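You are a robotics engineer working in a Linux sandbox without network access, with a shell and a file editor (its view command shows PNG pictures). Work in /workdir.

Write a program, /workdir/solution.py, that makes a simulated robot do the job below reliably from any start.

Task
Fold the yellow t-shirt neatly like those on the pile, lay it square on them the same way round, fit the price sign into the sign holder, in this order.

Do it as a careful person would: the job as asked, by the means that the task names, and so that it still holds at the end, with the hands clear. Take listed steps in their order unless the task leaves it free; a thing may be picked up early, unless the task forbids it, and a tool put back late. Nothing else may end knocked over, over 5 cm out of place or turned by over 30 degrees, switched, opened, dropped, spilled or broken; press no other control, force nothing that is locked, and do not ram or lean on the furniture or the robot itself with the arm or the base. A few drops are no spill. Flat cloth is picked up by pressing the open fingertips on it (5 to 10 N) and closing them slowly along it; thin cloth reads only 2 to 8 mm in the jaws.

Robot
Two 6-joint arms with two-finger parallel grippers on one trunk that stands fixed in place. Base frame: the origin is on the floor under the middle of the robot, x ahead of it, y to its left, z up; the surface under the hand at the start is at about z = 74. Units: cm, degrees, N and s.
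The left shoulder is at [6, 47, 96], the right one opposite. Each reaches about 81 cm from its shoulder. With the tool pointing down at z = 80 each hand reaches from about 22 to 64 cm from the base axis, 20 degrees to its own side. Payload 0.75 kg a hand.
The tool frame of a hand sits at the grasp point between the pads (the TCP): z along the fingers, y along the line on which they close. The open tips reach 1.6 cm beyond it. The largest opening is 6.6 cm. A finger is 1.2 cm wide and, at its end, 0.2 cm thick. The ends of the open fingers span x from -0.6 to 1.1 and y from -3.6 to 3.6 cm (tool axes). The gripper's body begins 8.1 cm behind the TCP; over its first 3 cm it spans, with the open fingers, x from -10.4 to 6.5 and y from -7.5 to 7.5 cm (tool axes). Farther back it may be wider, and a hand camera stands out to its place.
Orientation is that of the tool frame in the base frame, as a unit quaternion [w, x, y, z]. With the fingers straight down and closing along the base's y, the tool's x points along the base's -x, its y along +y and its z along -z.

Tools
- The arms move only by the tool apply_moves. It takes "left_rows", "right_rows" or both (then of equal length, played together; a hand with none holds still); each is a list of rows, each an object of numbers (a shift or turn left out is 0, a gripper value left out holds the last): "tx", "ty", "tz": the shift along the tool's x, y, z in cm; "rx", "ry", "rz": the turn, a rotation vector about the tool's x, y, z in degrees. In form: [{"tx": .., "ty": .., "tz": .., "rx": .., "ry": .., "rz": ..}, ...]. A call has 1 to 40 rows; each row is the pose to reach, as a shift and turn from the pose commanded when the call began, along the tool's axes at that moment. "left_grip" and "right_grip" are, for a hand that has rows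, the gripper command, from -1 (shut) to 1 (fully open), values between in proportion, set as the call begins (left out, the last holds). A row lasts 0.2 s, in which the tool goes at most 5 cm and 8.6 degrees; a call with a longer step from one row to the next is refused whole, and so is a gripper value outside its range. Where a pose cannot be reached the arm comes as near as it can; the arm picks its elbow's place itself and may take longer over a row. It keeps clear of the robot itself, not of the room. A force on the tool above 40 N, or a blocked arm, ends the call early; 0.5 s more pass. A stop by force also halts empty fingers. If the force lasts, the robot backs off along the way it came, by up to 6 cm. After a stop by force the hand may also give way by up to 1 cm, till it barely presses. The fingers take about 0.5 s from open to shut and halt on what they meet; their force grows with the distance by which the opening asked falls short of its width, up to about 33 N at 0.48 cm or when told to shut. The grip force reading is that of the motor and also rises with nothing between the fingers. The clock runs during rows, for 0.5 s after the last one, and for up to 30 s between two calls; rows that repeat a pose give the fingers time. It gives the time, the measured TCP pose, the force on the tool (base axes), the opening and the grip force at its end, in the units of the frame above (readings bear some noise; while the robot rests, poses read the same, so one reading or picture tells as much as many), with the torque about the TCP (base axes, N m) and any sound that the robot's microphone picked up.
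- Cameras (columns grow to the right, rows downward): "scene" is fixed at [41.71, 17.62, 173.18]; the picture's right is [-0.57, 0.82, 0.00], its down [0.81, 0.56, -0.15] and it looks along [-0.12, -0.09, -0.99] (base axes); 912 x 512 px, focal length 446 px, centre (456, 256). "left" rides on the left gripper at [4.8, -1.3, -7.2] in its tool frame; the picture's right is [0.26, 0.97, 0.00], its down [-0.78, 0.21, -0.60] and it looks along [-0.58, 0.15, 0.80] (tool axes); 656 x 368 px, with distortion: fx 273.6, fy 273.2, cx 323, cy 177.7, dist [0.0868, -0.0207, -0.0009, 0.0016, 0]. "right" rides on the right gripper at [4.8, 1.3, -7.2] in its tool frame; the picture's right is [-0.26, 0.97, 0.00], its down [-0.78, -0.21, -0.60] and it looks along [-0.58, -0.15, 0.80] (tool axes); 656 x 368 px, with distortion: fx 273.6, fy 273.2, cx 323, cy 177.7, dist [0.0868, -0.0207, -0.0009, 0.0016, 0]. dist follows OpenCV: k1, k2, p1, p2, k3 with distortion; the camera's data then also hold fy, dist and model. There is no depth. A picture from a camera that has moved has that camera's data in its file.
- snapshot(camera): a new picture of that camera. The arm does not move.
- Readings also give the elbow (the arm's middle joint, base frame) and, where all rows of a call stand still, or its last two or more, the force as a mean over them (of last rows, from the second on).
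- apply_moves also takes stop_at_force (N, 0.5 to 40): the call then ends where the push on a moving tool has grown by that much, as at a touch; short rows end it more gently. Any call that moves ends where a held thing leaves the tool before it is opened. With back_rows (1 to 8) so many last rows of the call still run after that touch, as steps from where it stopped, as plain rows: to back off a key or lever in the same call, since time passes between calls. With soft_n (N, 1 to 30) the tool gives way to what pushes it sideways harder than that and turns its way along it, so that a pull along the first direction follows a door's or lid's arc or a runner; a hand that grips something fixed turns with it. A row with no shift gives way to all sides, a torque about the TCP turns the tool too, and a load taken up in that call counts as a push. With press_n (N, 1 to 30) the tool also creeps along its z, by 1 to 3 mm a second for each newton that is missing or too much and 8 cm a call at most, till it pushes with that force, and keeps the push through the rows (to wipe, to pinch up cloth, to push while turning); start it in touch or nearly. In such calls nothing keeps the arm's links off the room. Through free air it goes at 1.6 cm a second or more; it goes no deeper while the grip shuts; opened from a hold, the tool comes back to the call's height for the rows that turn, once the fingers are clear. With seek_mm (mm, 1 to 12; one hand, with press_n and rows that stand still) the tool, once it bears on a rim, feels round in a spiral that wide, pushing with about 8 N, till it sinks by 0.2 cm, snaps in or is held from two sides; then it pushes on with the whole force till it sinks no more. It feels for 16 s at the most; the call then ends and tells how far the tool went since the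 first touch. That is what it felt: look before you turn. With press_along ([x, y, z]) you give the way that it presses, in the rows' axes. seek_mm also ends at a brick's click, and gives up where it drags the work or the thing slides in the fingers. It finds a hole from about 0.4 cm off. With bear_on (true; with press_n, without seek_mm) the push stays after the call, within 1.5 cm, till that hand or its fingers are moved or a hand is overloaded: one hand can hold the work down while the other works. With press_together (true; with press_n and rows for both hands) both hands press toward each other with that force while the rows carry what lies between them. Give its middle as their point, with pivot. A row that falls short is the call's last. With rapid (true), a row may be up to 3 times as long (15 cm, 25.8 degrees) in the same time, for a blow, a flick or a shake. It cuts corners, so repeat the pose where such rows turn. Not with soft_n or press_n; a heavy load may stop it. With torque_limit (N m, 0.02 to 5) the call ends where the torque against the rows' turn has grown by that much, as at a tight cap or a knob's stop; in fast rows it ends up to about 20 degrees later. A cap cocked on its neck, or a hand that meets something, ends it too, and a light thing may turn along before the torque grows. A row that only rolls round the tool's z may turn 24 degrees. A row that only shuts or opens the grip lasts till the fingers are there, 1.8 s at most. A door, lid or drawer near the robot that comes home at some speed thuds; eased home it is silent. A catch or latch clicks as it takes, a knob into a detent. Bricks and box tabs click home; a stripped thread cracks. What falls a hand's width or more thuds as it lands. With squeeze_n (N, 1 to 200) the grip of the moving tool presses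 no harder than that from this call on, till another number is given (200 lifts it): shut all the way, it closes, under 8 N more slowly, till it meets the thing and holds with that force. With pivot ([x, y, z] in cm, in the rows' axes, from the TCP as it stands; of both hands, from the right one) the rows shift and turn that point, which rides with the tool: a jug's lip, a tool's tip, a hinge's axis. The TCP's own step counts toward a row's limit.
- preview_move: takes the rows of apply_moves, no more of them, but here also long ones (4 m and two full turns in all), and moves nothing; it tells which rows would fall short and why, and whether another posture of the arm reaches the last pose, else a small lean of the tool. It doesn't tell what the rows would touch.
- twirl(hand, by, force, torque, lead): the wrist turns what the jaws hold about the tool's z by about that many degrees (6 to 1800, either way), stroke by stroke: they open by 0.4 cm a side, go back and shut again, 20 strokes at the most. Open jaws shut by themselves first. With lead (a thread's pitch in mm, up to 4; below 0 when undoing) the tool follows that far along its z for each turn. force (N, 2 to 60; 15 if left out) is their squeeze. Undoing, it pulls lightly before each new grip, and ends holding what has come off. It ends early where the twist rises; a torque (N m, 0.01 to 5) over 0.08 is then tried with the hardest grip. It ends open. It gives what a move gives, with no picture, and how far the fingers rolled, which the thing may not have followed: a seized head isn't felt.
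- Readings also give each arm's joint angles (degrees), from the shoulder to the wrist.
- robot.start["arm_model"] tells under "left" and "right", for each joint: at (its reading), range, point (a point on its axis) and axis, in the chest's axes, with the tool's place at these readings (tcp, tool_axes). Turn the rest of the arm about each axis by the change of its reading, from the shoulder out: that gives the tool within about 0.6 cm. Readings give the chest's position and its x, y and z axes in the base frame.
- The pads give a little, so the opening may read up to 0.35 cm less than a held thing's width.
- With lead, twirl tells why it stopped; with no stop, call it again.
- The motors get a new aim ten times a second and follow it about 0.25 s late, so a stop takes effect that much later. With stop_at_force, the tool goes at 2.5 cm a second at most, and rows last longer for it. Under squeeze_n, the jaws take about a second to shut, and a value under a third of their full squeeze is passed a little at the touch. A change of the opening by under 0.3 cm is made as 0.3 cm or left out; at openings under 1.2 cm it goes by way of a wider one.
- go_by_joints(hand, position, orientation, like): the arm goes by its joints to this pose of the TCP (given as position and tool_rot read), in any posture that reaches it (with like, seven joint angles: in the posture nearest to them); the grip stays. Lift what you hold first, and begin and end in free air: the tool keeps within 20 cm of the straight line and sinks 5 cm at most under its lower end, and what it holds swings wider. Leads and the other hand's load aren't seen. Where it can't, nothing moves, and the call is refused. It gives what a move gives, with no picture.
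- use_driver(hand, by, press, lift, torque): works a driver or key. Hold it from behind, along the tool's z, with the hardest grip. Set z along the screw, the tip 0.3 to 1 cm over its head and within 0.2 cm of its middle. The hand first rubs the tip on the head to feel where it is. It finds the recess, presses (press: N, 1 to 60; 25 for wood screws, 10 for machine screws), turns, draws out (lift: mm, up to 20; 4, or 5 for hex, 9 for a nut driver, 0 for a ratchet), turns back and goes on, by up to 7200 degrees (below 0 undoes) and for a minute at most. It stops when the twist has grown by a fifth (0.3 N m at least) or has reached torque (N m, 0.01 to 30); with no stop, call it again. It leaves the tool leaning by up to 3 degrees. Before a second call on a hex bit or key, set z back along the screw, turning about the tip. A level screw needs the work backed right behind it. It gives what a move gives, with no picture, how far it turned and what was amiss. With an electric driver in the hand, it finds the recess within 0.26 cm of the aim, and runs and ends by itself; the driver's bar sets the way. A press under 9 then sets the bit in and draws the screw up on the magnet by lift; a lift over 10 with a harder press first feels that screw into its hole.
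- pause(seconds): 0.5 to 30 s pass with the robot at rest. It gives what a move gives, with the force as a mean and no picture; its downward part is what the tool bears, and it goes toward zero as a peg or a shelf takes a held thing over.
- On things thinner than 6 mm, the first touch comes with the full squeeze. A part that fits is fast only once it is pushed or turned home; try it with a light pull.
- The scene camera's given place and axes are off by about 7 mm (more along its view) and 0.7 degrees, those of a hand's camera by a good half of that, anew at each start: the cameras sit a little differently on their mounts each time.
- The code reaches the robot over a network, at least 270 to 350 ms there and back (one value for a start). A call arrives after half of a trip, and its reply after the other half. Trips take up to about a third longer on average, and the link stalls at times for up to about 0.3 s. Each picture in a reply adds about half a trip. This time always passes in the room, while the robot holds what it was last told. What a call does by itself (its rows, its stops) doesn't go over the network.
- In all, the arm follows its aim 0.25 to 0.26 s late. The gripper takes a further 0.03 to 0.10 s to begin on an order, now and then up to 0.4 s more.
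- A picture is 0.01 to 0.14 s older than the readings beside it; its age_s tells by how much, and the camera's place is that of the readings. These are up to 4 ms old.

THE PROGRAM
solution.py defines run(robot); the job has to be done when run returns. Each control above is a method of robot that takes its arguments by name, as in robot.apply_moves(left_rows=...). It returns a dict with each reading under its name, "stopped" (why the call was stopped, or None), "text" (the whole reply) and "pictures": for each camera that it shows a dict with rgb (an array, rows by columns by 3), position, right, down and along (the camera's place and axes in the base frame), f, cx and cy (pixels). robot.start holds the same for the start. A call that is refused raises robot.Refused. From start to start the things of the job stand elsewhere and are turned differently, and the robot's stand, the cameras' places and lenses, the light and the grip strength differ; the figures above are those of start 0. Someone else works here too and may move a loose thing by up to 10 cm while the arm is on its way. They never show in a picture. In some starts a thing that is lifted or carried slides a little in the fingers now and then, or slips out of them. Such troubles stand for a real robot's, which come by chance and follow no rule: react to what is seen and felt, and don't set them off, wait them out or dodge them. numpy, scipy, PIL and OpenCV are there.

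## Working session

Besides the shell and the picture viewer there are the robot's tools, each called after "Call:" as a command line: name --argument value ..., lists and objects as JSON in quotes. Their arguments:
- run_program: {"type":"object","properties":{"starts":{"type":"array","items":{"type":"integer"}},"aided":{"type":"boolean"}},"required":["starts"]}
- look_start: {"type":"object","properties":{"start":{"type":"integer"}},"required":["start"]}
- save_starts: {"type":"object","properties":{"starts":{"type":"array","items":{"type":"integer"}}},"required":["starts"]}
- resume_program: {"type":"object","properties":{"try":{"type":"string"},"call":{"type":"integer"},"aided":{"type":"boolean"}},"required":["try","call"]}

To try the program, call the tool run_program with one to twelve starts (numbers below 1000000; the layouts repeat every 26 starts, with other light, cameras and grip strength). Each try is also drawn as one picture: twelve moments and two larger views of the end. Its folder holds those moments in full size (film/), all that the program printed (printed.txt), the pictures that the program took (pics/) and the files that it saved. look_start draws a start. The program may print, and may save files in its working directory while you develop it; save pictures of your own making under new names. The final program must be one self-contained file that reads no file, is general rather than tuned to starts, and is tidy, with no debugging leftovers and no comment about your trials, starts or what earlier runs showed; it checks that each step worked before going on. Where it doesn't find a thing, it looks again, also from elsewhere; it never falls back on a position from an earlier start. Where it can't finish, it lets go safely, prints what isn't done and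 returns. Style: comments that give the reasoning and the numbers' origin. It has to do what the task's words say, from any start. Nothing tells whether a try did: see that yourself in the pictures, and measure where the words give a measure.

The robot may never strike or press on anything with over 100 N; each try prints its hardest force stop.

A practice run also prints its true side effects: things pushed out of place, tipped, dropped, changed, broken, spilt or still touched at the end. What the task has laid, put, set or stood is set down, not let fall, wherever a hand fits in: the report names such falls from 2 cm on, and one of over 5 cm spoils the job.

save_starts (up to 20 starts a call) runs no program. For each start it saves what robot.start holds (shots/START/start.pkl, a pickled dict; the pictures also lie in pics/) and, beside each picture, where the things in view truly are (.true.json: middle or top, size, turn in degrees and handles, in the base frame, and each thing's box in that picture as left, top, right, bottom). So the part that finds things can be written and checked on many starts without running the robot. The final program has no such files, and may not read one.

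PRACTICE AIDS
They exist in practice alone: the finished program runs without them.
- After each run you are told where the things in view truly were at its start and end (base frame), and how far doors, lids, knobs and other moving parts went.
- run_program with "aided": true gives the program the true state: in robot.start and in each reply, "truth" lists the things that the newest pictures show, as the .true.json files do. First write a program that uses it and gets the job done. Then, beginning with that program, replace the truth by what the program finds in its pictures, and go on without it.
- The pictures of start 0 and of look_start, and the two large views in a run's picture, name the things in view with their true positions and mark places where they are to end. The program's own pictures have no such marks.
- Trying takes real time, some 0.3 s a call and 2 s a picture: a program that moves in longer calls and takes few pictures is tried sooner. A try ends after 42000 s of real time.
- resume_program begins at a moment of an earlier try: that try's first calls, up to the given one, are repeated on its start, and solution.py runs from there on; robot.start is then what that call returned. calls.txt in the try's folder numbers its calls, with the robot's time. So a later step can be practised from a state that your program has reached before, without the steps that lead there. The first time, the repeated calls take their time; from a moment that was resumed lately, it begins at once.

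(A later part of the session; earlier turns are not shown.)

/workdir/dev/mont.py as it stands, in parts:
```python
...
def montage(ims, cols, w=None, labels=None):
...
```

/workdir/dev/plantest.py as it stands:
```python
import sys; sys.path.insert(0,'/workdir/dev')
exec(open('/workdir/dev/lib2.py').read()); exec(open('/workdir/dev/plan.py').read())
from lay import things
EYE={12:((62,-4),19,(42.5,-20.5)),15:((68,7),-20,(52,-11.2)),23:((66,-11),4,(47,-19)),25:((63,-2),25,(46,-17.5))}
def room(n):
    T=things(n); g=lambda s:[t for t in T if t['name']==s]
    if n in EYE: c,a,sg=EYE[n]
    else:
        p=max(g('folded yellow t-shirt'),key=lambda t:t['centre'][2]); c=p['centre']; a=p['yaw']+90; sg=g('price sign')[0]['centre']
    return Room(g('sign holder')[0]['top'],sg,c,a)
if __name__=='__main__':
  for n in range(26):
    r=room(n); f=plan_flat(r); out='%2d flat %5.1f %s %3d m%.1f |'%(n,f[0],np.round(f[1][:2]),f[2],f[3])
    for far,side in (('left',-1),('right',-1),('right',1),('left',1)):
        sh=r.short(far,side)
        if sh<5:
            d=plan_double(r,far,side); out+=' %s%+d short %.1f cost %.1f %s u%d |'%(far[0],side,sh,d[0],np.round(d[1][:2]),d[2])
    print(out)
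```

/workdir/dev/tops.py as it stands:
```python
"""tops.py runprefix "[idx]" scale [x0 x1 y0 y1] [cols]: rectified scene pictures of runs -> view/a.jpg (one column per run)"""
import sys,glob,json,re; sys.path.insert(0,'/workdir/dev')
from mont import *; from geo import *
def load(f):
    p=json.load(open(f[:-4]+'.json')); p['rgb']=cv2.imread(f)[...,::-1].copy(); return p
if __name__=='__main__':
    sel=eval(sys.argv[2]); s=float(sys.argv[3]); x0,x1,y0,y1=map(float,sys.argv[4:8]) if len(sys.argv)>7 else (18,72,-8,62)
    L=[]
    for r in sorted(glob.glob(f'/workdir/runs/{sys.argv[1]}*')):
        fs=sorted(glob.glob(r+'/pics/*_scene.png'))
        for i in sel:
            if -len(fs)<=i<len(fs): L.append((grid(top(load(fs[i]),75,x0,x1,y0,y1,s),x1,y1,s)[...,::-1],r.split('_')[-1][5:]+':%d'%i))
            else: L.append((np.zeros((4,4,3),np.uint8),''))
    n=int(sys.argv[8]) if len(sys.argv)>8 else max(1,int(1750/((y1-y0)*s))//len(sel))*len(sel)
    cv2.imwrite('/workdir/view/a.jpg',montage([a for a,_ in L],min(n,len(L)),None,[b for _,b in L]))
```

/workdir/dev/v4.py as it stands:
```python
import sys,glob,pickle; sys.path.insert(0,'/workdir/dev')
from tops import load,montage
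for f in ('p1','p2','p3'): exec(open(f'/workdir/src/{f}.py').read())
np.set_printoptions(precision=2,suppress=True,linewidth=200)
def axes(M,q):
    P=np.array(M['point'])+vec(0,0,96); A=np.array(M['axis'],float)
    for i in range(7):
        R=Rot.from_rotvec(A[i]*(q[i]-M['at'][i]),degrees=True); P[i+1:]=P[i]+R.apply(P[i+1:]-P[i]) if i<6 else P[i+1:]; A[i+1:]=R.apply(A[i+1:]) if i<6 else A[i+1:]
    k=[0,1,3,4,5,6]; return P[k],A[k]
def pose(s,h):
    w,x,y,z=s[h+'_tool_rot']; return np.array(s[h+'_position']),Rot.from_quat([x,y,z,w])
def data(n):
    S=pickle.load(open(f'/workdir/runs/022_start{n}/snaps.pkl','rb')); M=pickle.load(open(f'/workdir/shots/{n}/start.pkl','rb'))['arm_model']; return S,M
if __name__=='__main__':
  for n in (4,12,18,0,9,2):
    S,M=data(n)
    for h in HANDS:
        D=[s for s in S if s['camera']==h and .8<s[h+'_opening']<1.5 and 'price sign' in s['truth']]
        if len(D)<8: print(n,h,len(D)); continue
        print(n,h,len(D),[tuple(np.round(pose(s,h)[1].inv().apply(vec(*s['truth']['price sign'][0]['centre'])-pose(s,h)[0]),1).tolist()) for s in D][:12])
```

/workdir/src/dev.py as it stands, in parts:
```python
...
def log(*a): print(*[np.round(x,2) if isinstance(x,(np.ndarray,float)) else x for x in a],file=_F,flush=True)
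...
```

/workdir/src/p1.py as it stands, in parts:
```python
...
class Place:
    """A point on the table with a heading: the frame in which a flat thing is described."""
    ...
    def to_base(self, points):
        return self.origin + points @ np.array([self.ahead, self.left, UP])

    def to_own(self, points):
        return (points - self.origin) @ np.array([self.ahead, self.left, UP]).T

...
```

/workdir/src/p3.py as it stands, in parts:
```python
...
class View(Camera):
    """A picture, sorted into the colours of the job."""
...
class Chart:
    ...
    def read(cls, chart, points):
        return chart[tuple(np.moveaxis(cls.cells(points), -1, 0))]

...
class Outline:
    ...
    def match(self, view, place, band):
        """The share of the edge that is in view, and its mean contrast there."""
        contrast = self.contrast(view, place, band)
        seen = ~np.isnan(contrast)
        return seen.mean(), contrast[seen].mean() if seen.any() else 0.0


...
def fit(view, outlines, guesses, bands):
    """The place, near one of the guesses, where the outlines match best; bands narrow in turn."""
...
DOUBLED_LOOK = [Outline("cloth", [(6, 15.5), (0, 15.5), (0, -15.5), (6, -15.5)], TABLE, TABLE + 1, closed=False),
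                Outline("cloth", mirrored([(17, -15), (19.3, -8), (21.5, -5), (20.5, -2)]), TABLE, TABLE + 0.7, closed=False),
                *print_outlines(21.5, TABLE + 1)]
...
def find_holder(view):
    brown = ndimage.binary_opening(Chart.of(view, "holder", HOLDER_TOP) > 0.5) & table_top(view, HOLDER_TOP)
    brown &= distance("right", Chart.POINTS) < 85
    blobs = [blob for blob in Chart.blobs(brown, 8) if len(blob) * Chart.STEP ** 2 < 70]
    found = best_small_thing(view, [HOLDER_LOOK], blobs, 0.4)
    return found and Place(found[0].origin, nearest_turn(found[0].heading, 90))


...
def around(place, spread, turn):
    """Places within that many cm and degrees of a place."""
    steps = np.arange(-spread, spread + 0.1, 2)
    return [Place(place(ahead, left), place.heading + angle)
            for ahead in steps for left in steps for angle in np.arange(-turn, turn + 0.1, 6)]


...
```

```bash
cd /workdir; grep -i "left the tool\|slipped" runs/0*/log.txt | grep -v " jaws\| slide" | cut -c1-330; echo; cat runs/016_start24/log.txt | cut -c1-260
```

```text
runs/008_start19/log.txt:[3 grip t=6.2 w=56] stopped in row 1 (left hand): the held thing left the tool; the commanded pose is now the measured one l [60.7 17.  77.4] e[ 0.2 -0.1  0.4] 0.7 Fz1.9 o1.54 g10.4 q[ 0 66  0] ['stopped in row 1 (left hand): the held thing left the tool; the commanded pose is now the measured one']
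runs/008_start2/log.txt:[3 grip t=6.5 w=61] stopped in row 1 (left hand): the held thing left the tool; the commanded pose is now the measured one l [54.1 14.2 77.8] e[ 0.2 -0.4  0.8] 0.8 Fz2.6 o1.58 g10.8 q[ 0 74  0] ['stopped in row 1 (left hand): the held thing left the tool; the commanded pose is now the measured one']
runs/012_start1/log.txt:[12 hang t=27.6 w=265] r [40.6  9.2 78.1] e[ -1.4   1.2 -17.9] Fz-2.0 o0.29 g32.7 q[ 0 48  0] | l [42.9 26.5 97.4] e[  0.9  10.5 -41.6] Fz-1.7 o0.0 g25.5 q[  4  62 -28] ['stopped in row 6 (left hand): the held thing left the tool; the commanded pose is now the measured one']
runs/012_start6/log.txt:[12 hang t=30.6 w=310] r [41.8  8.  92.6] e[-0.1 -0.  -3.4] Fz0.8 o0.22 g24.2 q[ 0 65  0] | l [ 42.6  16.2 134.9] e[ 0.6  0.2 -4.1] Fz-1.0 o0.0 g18.7 q[ 0 42  0] ['stopped in row 16 (left hand): the held thing left the tool; the commanded pose is now the measured one']
runs/013_start0/log.txt:[23 lift t=65.5 w=1034] r [36.2 18.  83.9] e[  5.2  -0.5 -29.1] Fz-1.8 o0.36 g4.3 q[ 0 36 -1] | l [28.3 46.2 86.1] e[ -7.3 -10.6 -26.9] Fz-2.8 o0.0 g19.9 q[  1  48 -93] ['stopped in row 4 (left hand): the held thing left the tool; the commanded pose is now the measured one']
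runs/013_start6/log.txt:[12 hang t=29.6 w=490] r [41.8  7.9 92.6] e[-0.2 -0.1 -3.3] Fz-1.7 o0.22 g24.2 q[ 0 66  0] | l [ 42.7  15.9 136. ] e[ 0.7 -0.1 -3.1] Fz0.7 o0.0 g18.7 q[ 0 40  0] ['stopped in row 17 (left hand): the held thing left the tool; the commanded pose is now the measured one']
runs/014_start11/log.txt:[24 lift t=66.6 w=1127] r [ 41.3  16.1 109.6] e[ 0.2  0.6 -2.4] Fz1.6 o0.1 g0.0 q[ 0 39 -1] | l [ 71.5  38.6 110.4] e[ 0.  -0.6 -1.6] Fz-2.7 o0.31 g29.9 q[-1 59 45] ['stops so far: 1, the hardest at 45 N', 'stopped in row 15 (right hand): the held thing left the tool; the commanded pose is now the measur
runs/021_start4/log.txt:[38 settle t=54.4 w=47] r [38.2  2.2 79.7] e[-0.3 -0.8 -2.9] F[-1 -2  0] o0.0 g0.0 q[ 58  10  61 -40] ['stopped in row 3 (right hand): the held thing left the tool; the commanded pose is now the measured one']
runs/022_start18/log.txt:[89 main t=150.5 w=162] r [42.3 -6.7 94.3] e[-2.9 -2.6  6.3] F[0 0 0] o0.0 g20.3 q[ 84  14  49 -27] ['heard: thud', 'stopped in row 5 (right hand): the held thing left the tool; the commanded pose is now the measured one']
runs/022_start2/log.txt:[67 main t=113.3 w=123] r [ 58.7 -21.8 100.6] e[-0.5  0.2  0.6] F[1 0 0] o0.0 g21.8 q[ 82 110 -55 -84] ['heard: thud', 'stopped in row 8 (right hand): the held thing left the tool; the commanded pose is now the measured one']
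runs/022_start9/log.txt:[71 main t=125.9 w=130] r [43.7 -0.4 88.2] e[-0.3  0.1  0.2] F[1 0 1] o0.0 g25.5 q[ 73  46  50 -81] ['heard: thud', 'stopped in row 8 (right hand): the held thing left the tool; the commanded pose is now the measured one']

left -1 -1.8374097246043561
   SHIRT [[42.1, 37.0, 74.2], [49.2, 37.7, 74.2], [53.4, 26.1, 74.1], [46.0, 45.3, 74.1]] neck [57.7, 33.3, 74.5] open 0.19 top 84.4
T [35.5 15. ] 2.5142035836292367
[1  t=2.1 w=2] r [ 26.  -21.8 104.9] e[ 0.   0.2 -0.1] Fz0.2 o6.6 g0.0 q[ 0 71  2] | l [49.9 37.  91.2] e[-0.5 -0.1  0.2] Fz-0.7 o6.6 g0.0 q[ 0 71  0] 
[2 in t=3.5 w=11] l [50.6 36.9 78. ] e[ 0.2 -0.2  1. ] Fz3.4 o6.6 g0.0 q[ 0 50  0] 
[3 jaws t=6.0 w=71] l [50.6 36.9 77.6] e[ 0.2 -0.2  0.6] Fz2.4 o1.31 g9.1 q[ 0 49  0] 
[4 slide t=7.6 w=108] l [37.6 26.2 77. ] e[ 0.2  0.4 -0.5] Fz0.7 o1.26 g7.2 q[ 0 40 -4] 
[5 jaws t=8.8 w=131] l [37.4 26.  77. ] e[-0.1  0.2 -0.5] Fz-1.1 o4.25 g0.1 q[ 0 40 -4] 
[6 park t=12.1 w=158] l [ 21.9  61.6 104.6] e[-0.1 -0.4 -0.4] Fz-2.4 o4.27 g0.1 q[  4  81 -16] 
   SHIRT [[30.7, 31.3, 74.2], [36.3, 26.8, 74.1], [38.4, 14.6, 74.1], [38.1, 37.8, 74.1]] neck [45.9, 21.3, 74.4] open 0.24 top 80.5
[8  t=15.2 w=161] r [38.4 15.2 92.4] e[ 0.  -0.2  0.4] Fz-0.7 o6.6 g0.1 q[ 0 52  0] | l [37.7 38.2 92.2] e[-0.4  0.3  0.2] Fz-0.9 o4.27 g0.1 q[ 0 63  0] 
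[9 over t=18.0 w=163] r [38.2 14.5 79. ] e[0.3 0.  0.8] Fz1.4 o4.0 g0.0 q[ 0 27  0] | l [38.6 37.8 79. ] e[ 0.5 -0.2  0.8] Fz0.9 o3.96 g0.0 q[  0  37 -73] 
[10 down t=19.5 w=173] r [37.9 14.6 76.8] e[0.3 0.1 0.8] Fz0.6 o4.0 g0.0 q[ 0 25  0] | l [38.1 38.  76.7] e[ 0.5 -0.2  0.6] Fz1.8 o3.96 g0.0 q[  0  33 -73] 
[11 press t=21.3 w=201] r [37.9 14.5 75.4] e[ 0.2  0.1 -0.7] Fz6.0 o4.0 g0.0 q[ 0 24  0] 
[12 shut t=27.1 w=285] r [38.  14.9 75.2] e[ 0.1  0.4 -0.1] Fz8.4 o0.36 g9.6 q[ 0 22  1] 
[13 press t=28.9 w=313] l [38.1 38.  75.8] e[ 0.5 -0.2 -0.3] Fz17.1 o4.0 g1.0 q[  0  31 -73] 
[14 shut t=34.8 w=405] l [38.  38.  75.8] e[-0.1  0.   0. ] Fz8.9 o0.42 g8.4 q[  0  31 -73] 
[15 hang t=39.4 w=491] r [41.8  8.2 95.4] e[-0.2  0.2 -3.6] Fz-1.3 o0.36 g9.4 q[ 0 69  0] | l [ 43.2  15.2 136.5] e[ 1.2 -0.8 -2.5] Fz-2.2 o0.39 g7.8 q[ 1 35  0] 
[16 shake t=42.6 w=542] l [ 43.2  15.2 137.1] e[ 1.2 -0.8 -1.9] Fz3.5 o0.39 g8.1 q[ 0 35  0] | r [42.1  8.1 97.6] e[ 0.1  0.1 -1.4] Fz-0.7 o0.36 g10.4 q[ 0 70  0] 
flat [39.10915831 37.31470374  0.        ] -65 2.0975277219788193
[17 level t=46.6 w=602] r [ 20.   26.4 114.1] e[ 0.2  0.3 -1.9] Fz-1.6 o0.36 g9.8 q[ 1 20 -1] | l [ 60.1  44.7 114.3] e[-0.  -0.2 -0.7] Fz-5.5 o0.39 g7.3 q[ 0 92  0] 
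[18 layfwd t=51.2 w=676] r [30.8  1.2 80.4] e[-0.3 -0.4 -2.6] Fz-1.3 o0.34 g9.4 q[ 0 48  0] | l [71.  20.6 80. ] e[-0.6  0.2 -1. ] Fz1.1 o0.39 g7.9 q[ 0 39  0] 
[19 jaws t=52.8 w=704] l [71.1 20.6 80. ] e[-0.5  0.1 -1. ] Fz0.6 o4.0 g0.1 q[ 0 38  0] | r [30.8  1.1 80.4] e[-0.4 -0.5 -2.5] Fz-1.3 o4.05 g0.0 q[ 0 48  0] 
[20 park t=56.9 w=709] l [ 22.3  61.7 104. ] e[ 0.3 -0.3 -1. ] Fz-2.3 o4.0 g0.1 q[  2  80 -15] | r [ 26.1 -21.5 104.2] e[ 0.1  0.5 -0.8] Fz0.4 o4.05 g0.0 q[-1 71  2] 
   SHIRT [[59.2, 42.6, 74.2], [29.1, 33.9, 74.9], [30.9, 3.7, 76.5], [71.6, 17.2, 74.9]] neck [48.3, 16.4, 74.2] open 0.69 top 80.4
hem 31.33209217399949 -73.87877367490219
[22  t=60.8 w=712] l [62.7 23.  89.2] e[-0.3  0.5 -0.8] Fz-1.6 o4.0 g0.1 q[ 0 76  0] | r [36.6 14.5 88.6] e[ 0.1 -0.4 -1.4] Fz-0.2 o4.05 g0.1 q[ 0 55  0] 
[23 over t=62.8 w=715] l [62.6 22.6 78. ] e[-0.1  0.2 -0.2] Fz0.7 o3.49 g0.1 q[-11  64  46] | r [35.6 13.8 77.1] e[ 0.  -0.4 -1. ] Fz0.7 o3.54 g0.0 q[-47  34  68] 
[24 down t=64.7 w=735] l [62.4 22.5 76. ] e[-0.3  0.2 -0.1] Fz5.5 o3.49 g0.0 q[-11  62  47] | r [35.8 14.5 75.8] e[ 0.2 -0.2 -0.2] Fz6.8 o3.47 g0.5 q[-48  34  68] 
[25 press t=66.5 w=751] l [62.6 22.5 76. ] e[-0.2  0.2 -0.1] Fz6.8 o3.49 g0.1 q[-11  62  47] 
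[26 shut t=72.4 w=847] l [62.7 22.4 76. ] e[ 0.2 -0.1 -0. ] Fz7.6 o0.41 g10.6 q[-12  62  47] 
[27 press t=74.2 w=875] r [35.8 14.6 75.8] e[ 0.2 -0.1 -0.2] Fz6.7 o3.47 g0.3 q[-48  34  68] 
[28 shut t=76.0 w=910] r [35.8 14.7 75.7] e[-0.   0.2 -0.1] Fz6.9 o0.29 g30.8 q[-48  33  69] 
double [29.68945159 29.26461069  0.        ] 5 1.4627907967664242
[29 up t=78.8 w=957] r [ 38.2   9.4 101. ] e[ 0.   0.3 -4. ] Fz-2.3 o0.27 g30.3 q[ 0 69  0] | l [ 64.7  16.8 100.7] e[-0.1  0.  -4.3] Fz-0.9 o0.37 g9.6 q[ 0 64 44] 
[30 over t=82.5 w=998] r [ 52.5  17.7 100. ] e[-0.3  0.2 -2. ] Fz0.5 o0.27 g30.4 q[ 2 -4 -2] | l [ 50.7  44.7 100.1] e[ 0.3 -0.2 -1.9] Fz-0.6 o0.37 g9.4 q[ 0 88 97] 
   SHIRT [[48.5, 44.8, 79.4], [52.8, 23.9, 81.9], [55.6, 12.5, 87.7], [52.7, 49.8, 87.8]] neck [54.2, 28.5, 78.8] open 0.13 top 101.5
[32 layback t=86.8 w=1052] r [30.9 15.2 77.1] e[-0.  -0.3 -0.9] Fz2.2 o0.27 g30.5 q[ 0 47  0] | l [28.7 42.8 78. ] e[ 0.2 -0.2  0. ] Fz2.8 o0.37 g8.9 q[  1  26 104] 
[33 jaws t=88.1 w=1069] l [28.5 42.8 77.9] e[ 0.1 -0.2 -0.1] Fz2.1 o3.47 g0.0 q[  1  25 105] | r [30.8 15.1 76.8] e[-0.1 -0.4 -1.2] Fz1.2 o3.47 g0.1 q[ 0 47  0] 
[34 park t=91.1 w=1080] l [ 21.6  61.7 104.1] e[-0.4 -0.3 -0.9] Fz-2.7 o3.47 g0.0 q[  3  80 -16] | r [ 26.  -21.4 104.1] e[ 0.   0.6 -0.9] Fz1.0 o3.47 g0.1 q[-1 71  3] 
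   SHIRT [[45.4, 45.8, 74.2], [46.4, 21.4, 74.2], [40.1, 8.2, 74.3], [37.8, 50.0, 75.9]] neck [50.0, 29.3, 74.2] open 0.5 top 77.4
neck 20.148408066850084 -1.4716495410560877 hem [array([17. , 15.4]), array([15.9, -9. ]), array([  8.4, -21.6]), array([ 9.8, 20.2])]
[36  t=94.7 w=1083] l [47.9 20.1 91.3] e[-0.3  0.3 -0.7] Fz-1.3 o3.47 g0.1 q[ 0 77  0] | r [32.  19.6 90.4] e[-0.1 -0.2 -1.5] Fz-0.9 o3.47 g0.0 q[ 0 44  1] 
[37 over t=96.1 w=1084] l [48.2 19.8 78.5] e[ 0.1 -0.   0.1] Fz1.3 o3.98 g0.1 q[ 0 59 -3] | r [31.5 18.5 77.3] e[-0.2 -0.3 -0.9] Fz1.0 o3.98 g0.0 q[ 2 17 -3] 
[38 down t=97.5 w=1099] l [48.1 19.8 76.3] e[ 0.  -0.1 -0. ] Fz1.8 o3.98 g0.1 q[ 0 56 -3] | r [31.6 18.8 75.7] e[-0.3 -0.2 -0.5] Fz5.9 o3.96 g0.1 q[ 3 16 -4] 
[39 press t=99.4 w=1140] l [48.2 19.8 76. ] e[ 0.1 -0.1 -0.3] Fz9.4 o3.98 g0.1 q[ 0 55 -3] 
[40 shut t=101.7 w=1183] l [48.3 20.  76. ] e[0.1 0.2 0. ] Fz8.2 o0.49 g32.8 q[ 0 55 -3] 
[41 press t=103.5 w=1221] r [31.7 18.9 75.6] e[-0.2 -0.1 -0.5] Fz7.2 o3.96 g0.1 q[ 3 15 -4] 
[42 shut t=109.3 w=1327] r [32.1 19.  75.4] e[ 0.4  0.  -0.2] Fz7.6 o0.24 g8.1 q[ 4 15 -5] 
[43 up t=113.0 w=1384] r [ 31.8  22.9 112.2] e[-0.1  1.  -4.8] Fz-2.7 o0.22 g8.5 q[ 0 22  0] | l [ 48.1  22.2 116.7] e[ 0.1  0.1 -0.3] Fz-5.9 o0.48 g33.7 q[  1 104   0] 
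[44 over t=116.4 w=1429] r [ 46.6   0.8 114.8] e[ 0.3  0.1 -2.2] Fz-3.1 o0.22 g7.7 q[ 0 66  0] | l [ 62.2   0.8 116.1] e[-0.1 -0.4 -0.9] Fz-2.8 o0.46 g32.9 q[ 1 32  0] 
   SHIRT [[66.7, -1.7, 89.2], [62.3, 0.0, 112.6], [55.7, -3.7, 105.3], [58.3, 3.0, 82.4]] neck [65.5, 2.4, 107.1] open 0.12 top 116.4
[46 lay1 t=120.2 w=1473] r [45.5 16.1 96. ] e[-0.2 -0.1 -1.7] Fz-1.1 o0.2 g7.2 q[ 0 33  0] | l [61.5 16.4 97.1] e[-0.3 -0.4 -0.6] Fz-3.4 o0.44 g33.0 q[ 0 77  0] 
   SHIRT [[61.8, 2.8, 79.2], [59.4, 17.1, 94.3], [53.9, 13.9, 84.4], [55.1, 5.0, 78.9]] neck [63.7, 17.1, 87.7] open 0.21 top 97.1
[48 lay2 t=123.7 w=1543] r [46.2 -1.3 82.5] e[-0.2  2.5  0.3] Fz0.8 o0.2 g7.6 q[ 0 58  0] | l [61.6 -0.2 82.9] e[-0.9  3.   0.7] Fz1.9 o0.44 g32.9 q[ 0 26  0] ['left hand out of reach, approached as far as the arm can: row 10 (row 10: the arm would meet the ot
[49 lay2 t=124.7 w=1564] r [46.1 -2.3 81.4] e[-0.3  1.5 -0.8] Fz1.2 o0.22 g7.1 q[ 0 58  0] | l [61.6 -0.5 83.1] e[-0.9  2.8  0.9] Fz1.6 o0.44 g32.8 q[ 1 25  0] ['left hand out of reach, approached as far as the arm can: row 1 (row 1: the arm would meet the oth
[50 jaws t=126.0 w=1585] l [61.8 -0.3 83.2] e[0.2 0.2 0.1] Fz2.1 o2.45 g0.0 q[ 1 25 -1] | r [45.9 -2.4 81.1] e[-0.2 -0.1 -0.3] Fz-0.2 o2.52 g0.0 q[ 0 57  0] 
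[51 park t=130.4 w=1606] l [ 22.   61.8 103.8] e[-0.  -0.2 -1.2] Fz-2.4 o2.45 g0.1 q[  5  79 -18] | r [ 26.  -21.9 105. ] e[ 0.   0.1 -0. ] Fz0.9 o2.52 g0.1 q[ 0 71  2] 
   SHIRT [[62.2, 0.8, 78.3], [61.0, -0.6, 79.1], [54.6, 5.3, 80.9], [54.9, 5.0, 78.9]] neck [65.2, 6.9, 80.0] open 0.25 top 82.5
```

```bash
cd /workdir; for r in 012_start1 012_start6 013_start6 013_start0 014_start11; do echo == $r; grep -B5 "left the tool" runs/$r/log.txt | tail -6 | cut -c1-210; done; echo; grep -h "hang\|shut" runs/011_start{1,6}/log.txt | cut -c1-200 | head; for n in 10 22; do echo == $n; tail -22 runs/016_start$n/log.txt | cut -c1-200; done
```

```text
== 012_start1
   SHIRT [[34.8, 28.6, 74.2], [40.3, 25.1, 74.1], [40.5, 12.9, 74.1], [42.7, 34.1, 74.1]] neck [48.1, 17.9, 74.5] open 0.21 top 80.8
[8  t=15.4 w=145] r [40.8 13.4 91.7] e[ 0.2 -0.3 -0.3] Fz-0.7 o6.6 g0.1 q[ 0 55  0] | l [42.4 34.9 92.5] e[-0.3  0.3  0.5] Fz-0.5 o4.32 g0.0 q[ 0 66  0] 
[9 over t=18.6 w=147] r [40.3 13.1 78. ] e[0.2 0.3 0.4] Fz1.2 o4.01 g0.0 q[ 1 26 -1] | l [43.2 34.5 78.5] e[ 0.5 -0.1  0.9] Fz0.5 o4.03 g0.0 q[  0  42 -74] 
[10 down t=19.7 w=159] r [40.2 12.8 75.8] e[0.3 0.3 0.7] Fz3.1 o4.01 g0.1 q[ 0 23  0] | l [42.9 34.6 76.2] e[ 0.6 -0.1  1.1] Fz1.3 o4.03 g0.0 q[  0  37 -74] 
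[11 shut t=25.5 w=241] r [39.6 13.2 75.7] e[-0.3  0.7  0.7] Fz9.6 o0.29 g33.3 q[ 1 22  0] | l [42.7 34.6 76. ] e[ 0.5 -0.1  0.9] Fz1.7 o0.19 g2.8 q[  0  37 -74] 
[12 hang t=27.6 w=265] r [40.6  9.2 78.1] e[ -1.4   1.2 -17.9] Fz-2.0 o0.29 g32.7 q[ 0 48  0] | l [42.9 26.5 97.4] e[  0.9  10.5 -41.6] Fz-1.7 o0.0 g25.5 q[  4  62 -28] ['stopped in row 6 (left hand): the held 
== 012_start6
   SHIRT [[35.2, 28.7, 74.2], [41.0, 25.2, 74.1], [42.7, 12.7, 74.1], [42.5, 34.3, 74.1]] neck [50.2, 18.9, 74.4] open 0.22 top 80.7
[8  t=16.0 w=167] r [42.8 13.1 92.4] e[ 0.  -0.4  0.4] Fz-1.3 o6.59 g0.0 q[ 0 50  0] | l [42.2 34.9 92.2] e[-0.3  0.1  0.2] Fz-0.1 o4.29 g0.1 q[ 0 65  0] 
[9 over t=19.0 w=169] r [42.2 12.5 77.9] e[ 0.1 -0.   0.4] Fz1.8 o4.0 g0.0 q[ 0 18  0] | l [42.8 34.6 78.2] e[ 0.3 -0.2  0.6] Fz0.9 o4.0 g0.1 q[  0  42 -67] 
[10 down t=20.1 w=178] r [42.3 12.7 75.9] e[0.2 0.1 0.9] Fz7.5 o4.0 g0.1 q[ 0 16  0] | l [42.7 34.6 76. ] e[ 0.6 -0.3  0.9] Fz10.4 o4.03 g0.4 q[  0  38 -67] 
[11 shut t=25.9 w=262] r [42.3 12.8 75.9] e[0.2 0.3 0.9] Fz2.1 o0.22 g24.5 q[-1 16  1] | l [42.7 34.7 75.9] e[ 0.6 -0.3  0.8] Fz12.3 o0.48 g6.2 q[  0  38 -67] 
[12 hang t=30.6 w=310] r [41.8  8.  92.6] e[-0.1 -0.  -3.4] Fz0.8 o0.22 g24.2 q[ 0 65  0] | l [ 42.6  16.2 134.9] e[ 0.6  0.2 -4.1] Fz-1.0 o0.0 g18.7 q[ 0 42  0] ['stopped in row 16 (left hand): the held thing 
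== 013_start6
   SHIRT [[35.1, 28.4, 74.2], [40.9, 25.0, 74.1], [43.4, 12.6, 74.1], [42.3, 34.2, 74.1]] neck [50.5, 19.1, 74.5] open 0.22 top 80.6
[8  t=15.4 w=223] r [43.5 13.1 92.4] e[ 0.1 -0.3  0.4] Fz-1.0 o6.59 g0.0 q[ 0 48  0] | l [42.1 34.5 92.2] e[-0.2  0.1  0.2] Fz0.0 o4.25 g0.1 q[ 0 65  0] 
[9 over t=18.3 w=226] r [42.9 12.4 77.8] e[ 0.1 -0.   0.4] Fz1.7 o4.0 g0.0 q[ 0 14  0] | l [42.5 34.3 78.2] e[ 0.2 -0.1  0.6] Fz1.4 o3.96 g0.0 q[  0  42 -65] 
[10 down t=19.3 w=239] r [42.9 12.5 75.9] e[0.3 0.  1. ] Fz6.5 o4.0 g0.1 q[ 0 12  0] | l [42.6 34.2 76.1] e[ 0.5 -0.3  1. ] Fz11.4 o4.0 g0.6 q[  0  38 -65] 
[11 shut t=25.2 w=402] r [43.  12.7 75.9] e[0.3 0.3 0.9] Fz2.2 o0.22 g24.5 q[-2 12  2] | l [42.6 34.2 76. ] e[ 0.5 -0.3  0.9] Fz12.5 o0.52 g7.3 q[  0  38 -65] 
[12 hang t=29.6 w=490] r [41.8  7.9 92.6] e[-0.2 -0.1 -3.3] Fz-1.7 o0.22 g24.2 q[ 0 66  0] | l [ 42.7  15.9 136. ] e[ 0.7 -0.1 -3.1] Fz0.7 o0.0 g18.7 q[ 0 40  0] ['stopped in row 17 (left hand): the held thing 
== 013_start0
   SHIRT [[53.0, 44.5, 74.5], [24.9, 36.7, 74.7], [23.5, 15.5, 74.5], [65.0, 33.5, 75.8]] neck [45.4, 20.4, 74.8] open 0.54 top 77.9
[19  t=54.0 w=926] r [36.5 18.4 90.3] e[ 0.1 -0.3  0.3] Fz0.2 o3.99 g0.0 q[ 0 43  0] | l [30.8 37.1 90.2] e[-0.3  0.2  0.2] Fz0.6 o4.03 g0.0 q[ 0 57  0] 
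[20 over t=56.6 w=931] r [35.9 17.5 78.2] e[ 0.  -0.   0.7] Fz1.6 o3.5 g0.1 q[ 10  18 -12] | l [31.6 36.6 78.1] e[ 0.5 -0.3  0.5] Fz1.5 o3.53 g0.1 q[  0  29 -53] 
[21 down t=57.6 w=943] r [36.1 17.9 76.7] e[0.2 0.3 1.8] Fz8.3 o3.5 g0.0 q[ 11  16 -13] | l [31.4 36.7 75.8] e[ 0.7 -0.4  0.8] Fz17.6 o3.53 g0.6 q[  0  24 -53] 
[22 shut t=63.5 w=1013] r [36.  18.1 76.6] e[0.1 0.5 1.6] Fz7.2 o0.36 g4.4 q[ 12  15 -15] | l [31.3 36.7 75.8] e[ 0.6 -0.5  0.7] Fz16.7 o0.73 g4.8 q[  0  24 -52] 
[23 lift t=65.5 w=1034] r [36.2 18.  83.9] e[  5.2  -0.5 -29.1] Fz-1.8 o0.36 g4.3 q[ 0 36 -1] | l [28.3 46.2 86.1] e[ -7.3 -10.6 -26.9] Fz-2.8 o0.0 g19.9 q[  1  48 -93] ['stopped in row 4 (left hand): the held 
== 014_start11
[21 over t=54.5 w=823] r [37.  17.8 79.2] e[-0.   0.1  1.3] Fz1.0 o3.5 g0.0 q[ 17  21 -22] | l [54.3 18.3 78.7] e[0.1 0.2 0.6] Fz1.6 o3.54 g0.0 q[-1 70 31] ['stops so far: 1, the hardest at 45 N']
   REACH down right -0.2
[22 down t=56.3 w=848] r [37.3 18.2 76.1] e[0.3 0.6 2.8] Fz11.2 o3.5 g0.1 q[ 20  17 -25] | l [54.7 18.  76.1] e[0.5 0.1 1.9] Fz17.9 o3.47 g0.0 q[-1 67 31] ['stops so far: 1, the hardest at 45 N']
   REACH shut right -0.2
[23 shut t=62.2 w=1032] r [37.3 18.3 76. ] e[0.3 0.7 2.7] Fz9.5 o0.37 g9.2 q[ 20  17 -25] | l [54.9 18.1 76. ] e[0.7 0.2 1.8] Fz16.2 o0.75 g4.5 q[-1 66 31] ['stops so far: 1, the hardest at 45 N']
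[24 lift t=66.6 w=1127] r [ 41.3  16.1 109.6] e[ 0.2  0.6 -2.4] Fz1.6 o0.1 g0.0 q[ 0 39 -1] | l [ 71.5  38.6 110.4] e[ 0.  -0.6 -1.6] Fz-2.7 o0.31 g29.9 q[-1 59 45] ['stops so far: 1, the hardest at 45 N', 'sto

[11 shut t=30.3 w=363] r [39.5 13.3 75.7] e[-0.3  0.7  0.7] Fz8.4 o0.29 g32.8 q[-1 23  2] | l [42.8 34.6 76. ] e[ 0.5 -0.1  0.9] Fz4.3 o0.31 g5.7 q[  0  38 -72] 
[12 hang t=35.1 w=441] r [42.2  8.2 95.2] e[ 0.2  0.2 -0.8] Fz6.5 o0.29 g32.7 q[ 0 66  0] | l [ 42.6  15.2 136.7] e[ 0.6 -0.8 -2.3] Fz-8.6 o0.19 g32.7 q[-1 36  1] 
[22 shut t=62.1 w=686] r [39.4 17.3 75.8] e[0.5 0.3 0.9] Fz8.1 o0.36 g33.2 q[-8 18  9] | l [39.7 43.4 75.7] e[ 0.6 -0.3  0.6] Fz8.2 o0.41 g9.6 q[  1  31 -85] 
[23 hemhang t=67.1 w=752] r [ 32.4  14.8 118.7] e[ 0.9  1.1 -3.3] Fz-1.5 o0.36 g32.9 q[ 0 49  0] | l [ 31.8  41.5 122. ] e[ 0.3  0.2 -0. ] Fz3.1 o0.41 g9.4 q[  0 113 -78] 
[34 shut t=92.3 w=951] l [44.2 43.6 76. ] e[ 0.5 -0.3  0.9] Fz6.3 o0.43 g9.7 q[ 1 37  4] 
[11 shut t=25.6 w=304] r [42.5 12.8 75.8] e[0.2 0.3 0.9] Fz2.8 o0.22 g24.0 q[-1 16  0] | l [42.4 34.6 75.9] e[ 0.5 -0.3  0.8] Fz10.9 o0.44 g5.2 q[  0  37 -66] 
[12 hang t=30.4 w=381] r [41.9  7.9 94.2] e[-0.1 -0.1 -1.8] Fz-1.2 o0.22 g24.6 q[ 0 65  0] | l [ 42.7  15.4 137.4] e[ 0.7 -0.7 -1.6] Fz-1.7 o0.18 g23.9 q[-1 36  0] 
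[22 shut t=56.8 w=568] r [30.2 13.3 75.8] e[0.1 0.3 0.7] Fz1.6 o0.0 g17.1 q[ 13  45 -30] | l [31.5 40.4 75.8] e[ 0.8 -0.3  0.7] Fz11.9 o0.7 g7.4 q[  0  22 -78] 
[23 hemhang t=62.1 w=631] r [ 27.4  14.  121.2] e[-0.1  0.3 -0.8] Fz-3.9 o0.0 g17.4 q[-1 56  0] | l [ 27.8  41.4 121.9] e[ 0.3  0.1 -0.1] Fz0.8 o0.55 g3.8 q[  0 112 -78] 
== 10
[24 down t=66.6 w=842] l [67.2 29.8 75.9] e[-0.3  0.1 -0.3] Fz6.4 o3.43 g0.0 q[-30  58  72] | r [47.7 10.5 76.4] e[-0.2  0.3  0.4] Fz11.1 o3.43 g0.1 q[ 3 15 -4] 
[25 press t=68.5 w=865] l [67.3 29.8 75.8] e[-0.2  0.1 -0.3] Fz7.5 o3.43 g0.1 q[-30  58  72] 
[26 shut t=70.4 w=890] l [67.4 29.6 75.8] e[ 0.2 -0.2 -0. ] Fz6.9 o0.0 g16.3 q[-31  57  72] 
[27 press t=72.3 w=917] r [47.8 10.5 76.4] e[-0.1  0.4  0.5] Fz9.3 o3.43 g0.2 q[ 3 15 -4] 
[28 shut t=78.3 w=996] r [48.3 10.2 76.4] e[ 0.5 -0.4  0. ] Fz8.0 o0.03 g0.6 q[ 4 15 -6] 
Traceback (most recent call last):
  File "solution.py", line 140, in run
    try: main(b)
         ~~~~^^^
  File "solution.py", line 288, in main
    t,U=spread(b,room); t,F,U=double(b,room,t,far,side); place(b,room,t,F,U,far,side)
                              ~~~~~~^^^^^^^^^^^^^^^^^^^
  File "solution.py", line 252, in double
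    hd=pinch(b,{h:(P[h],ang(u)) for h in SH},3.5); a0=ang(u)
  File "solution.py", line 222, in pinch
    b.holding(W)
    ~~~~~~~~~^^^
  File "solution.py", line 130, in holding
    if min(s.last[h+'_opening'] for h in hands)<.05: raise Exception('not holding')
                                                     ^^^^^^^^^^^^^^^^^^^^^^^^^^^^^^
Exception: not holding

== 22
[42 press t=92.8 w=933] l [36.  19.1 82.4] e[-0.   0.  -0.1] Fz1.4 o3.98 g0.0 q[  0  52 -44] ["left hand out of reach, approached as far as the arm can: row 1 (row 1: the arm would meet the robot's bo
[43 shut t=94.0 w=934] l [36.1 19.  82.4] e[ 0.1 -0.1 -0.1] Fz2.9 o0.0 g25.2 q[  0  52 -44] 
[44 press t=95.8 w=936] r [44.   5.6 77.7] e[-0.1 -0.1 -1.6] Fz2.0 o3.98 g0.0 q[-38  51  72] 
[45 shut t=97.0 w=939] r [44.   5.7 77.7] e[0.  0.1 0. ] Fz1.3 o0.0 g25.0 q[-38  51  72] 
Traceback (most recent call last):
  File "solution.py", line 140, in run
    try: main(b)
         ~~~~^^^
  File "solution.py", line 288, in main
    t,U=spread(b,room); t,F,U=double(b,room,t,far,side); place(b,room,t,F,U,far,side)
                                                         ~~~~~^^^^^^^^^^^^^^^^^^^^^^^
  File "solution.py", line 268, in place
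    pinch(b,{h:(P[h],U+bearing(h,room.pile)+90-room.pu) for h in SH},4)
    ~~~~~^^^^^^^^^^^^^^^^^^^^^^^^^^^^^^^^^^^^^^^^^^^^^^^^^^^^^^^^^^^^^^
  File "solution.py", line 222, in pinch
    b.holding(W)
    ~~~~~~~~~^^^
  File "solution.py", line 130, in holding
    if min(s.last[h+'_opening'] for h in hands)<.05: raise Exception('not holding')
                                                     ^^^^^^^^^^^^^^^^^^^^^^^^^^^^^^
Exception: not holding
```

```bash
cd /workdir/dev; cat > v18.py <<'EOF'
from v4 import *; from lay import things; from tops import top,grid; import re,os
from plantest import room
X0,X1,Y0,Y1,S=22,72,-8,54,7.5
px=lambda p:(int((Y1-p[1])*S),int((X1-p[0])*S))
L=[];N=[]
FOLD=[DOUBLED_LOOK[0]]; NECK=DOUBLED_LOOK[1:]
for n in (7,11,16,22,24):
    r=f'/workdir/runs/016_start{n}'; fs=sorted(glob.glob(r+'/pics/*_scene.png')); txt=open(r+'/log.txt').read()
    T=[np.array(eval(m)) for m in re.findall(r'SHIRT (\[\[.*?\]\])',txt)]; NK=[np.array(eval(m)) for m in re.findall(r'\]\] neck (\[.*?\])',txt)]; R=room(n)
    v=View(load(fs[1])); off=find_holder(v).origin-R.holder
    m=re.search(r'double \[(.*?)\] (-?\d+)',txt)
    G=Place(np.fromstring(m[1],sep=' '),int(m[2])); p=load(fs[4]); v=View(p); P=fit(v,DOUBLED_LOOK,around(G,6,12),(2,))
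    F=fit(v,FOLD,around(P,2,0),(1,.5)); K=fit(v,NECK,around(P,2,0),(1,.5))
    print(n,'fold vs plan',G.to_own(F.origin-off)[:2],round(F.heading-G.heading),'neckpts',F.to_own(K(21.5))[:2],round(K.heading-F.heading),'hem',F.to_own(T[4][:2]+off)[:,:2].ravel(),'neck',F.to_own(NK[4]+off)[:2],[np.round(o.match(v,q,1),2) for o,q in zip(DOUBLED_LOOK,(F,K,K,K))])
    im=np.ascontiguousarray(top(p,74.5,X0,X1,Y0,Y1,S)[...,::-1])
    for o,pl in zip(DOUBLED_LOOK,(F,K,K,K)):
        for q in pl.to_base(o.points): cv2.circle(im,px(q),1,(255,0,255),-1)
    for q in T[4]+off: cv2.circle(im,px(q),4,(0,0,255),1)
    L.append(im); N.append(str(n))
cv2.imwrite('/workdir/view/a.jpg',montage(L,3,None,N))
EOF
python3 v18.py
```

```text
7 fold vs plan [-2.47  1.01] -6 neckpts [19.58 -3.  ] -3 hem [ 20.33  12.38  14.08 -12.77] neck [ 4.04 -4.87] [array([1.  , 0.61]), array([ 1., -0.]), array([1.  , 0.66]), array([1.  , 0.26])]
11 fold vs plan [-2.59  0.55] -3 neckpts [23.64 -0.01] 1 hem [ 17.97  14.81  17.42 -15.35] neck [22.55 -0.66] [array([1.  , 0.74]), array([1.  , 0.81]), array([1.  , 0.07]), array([1.  , 0.23])]
16 fold vs plan [-2.07 -0.54] 1 neckpts [23.63  2.99] 4 hem [ 19.31  15.72  17.23 -16.34] neck [22.78  2.  ] [array([1.  , 0.69]), array([1. , 0.7]), array([1.  , 0.76]), array([1.  , 0.64])]
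22 fold vs plan [-1.6   0.13] 1 neckpts [23.22  1.55] 3 hem [ 16.33  15.96  19.21 -15.81] neck [22.06 -1.23] [array([1.  , 0.76]), array([1.  , 0.63]), array([1.  , 0.77]), array([1.  , 0.45])]
24 fold vs plan [-1.43  0.73] 0 neckpts [22.9  -2.22] -4 hem [18.48 14.43 17.43 -9.97] neck [21.68 -2.4 ] [array([1.  , 0.81]), array([1.  , 0.75]), array([1.  , 0.45]), array([1. , 0.6])]
```

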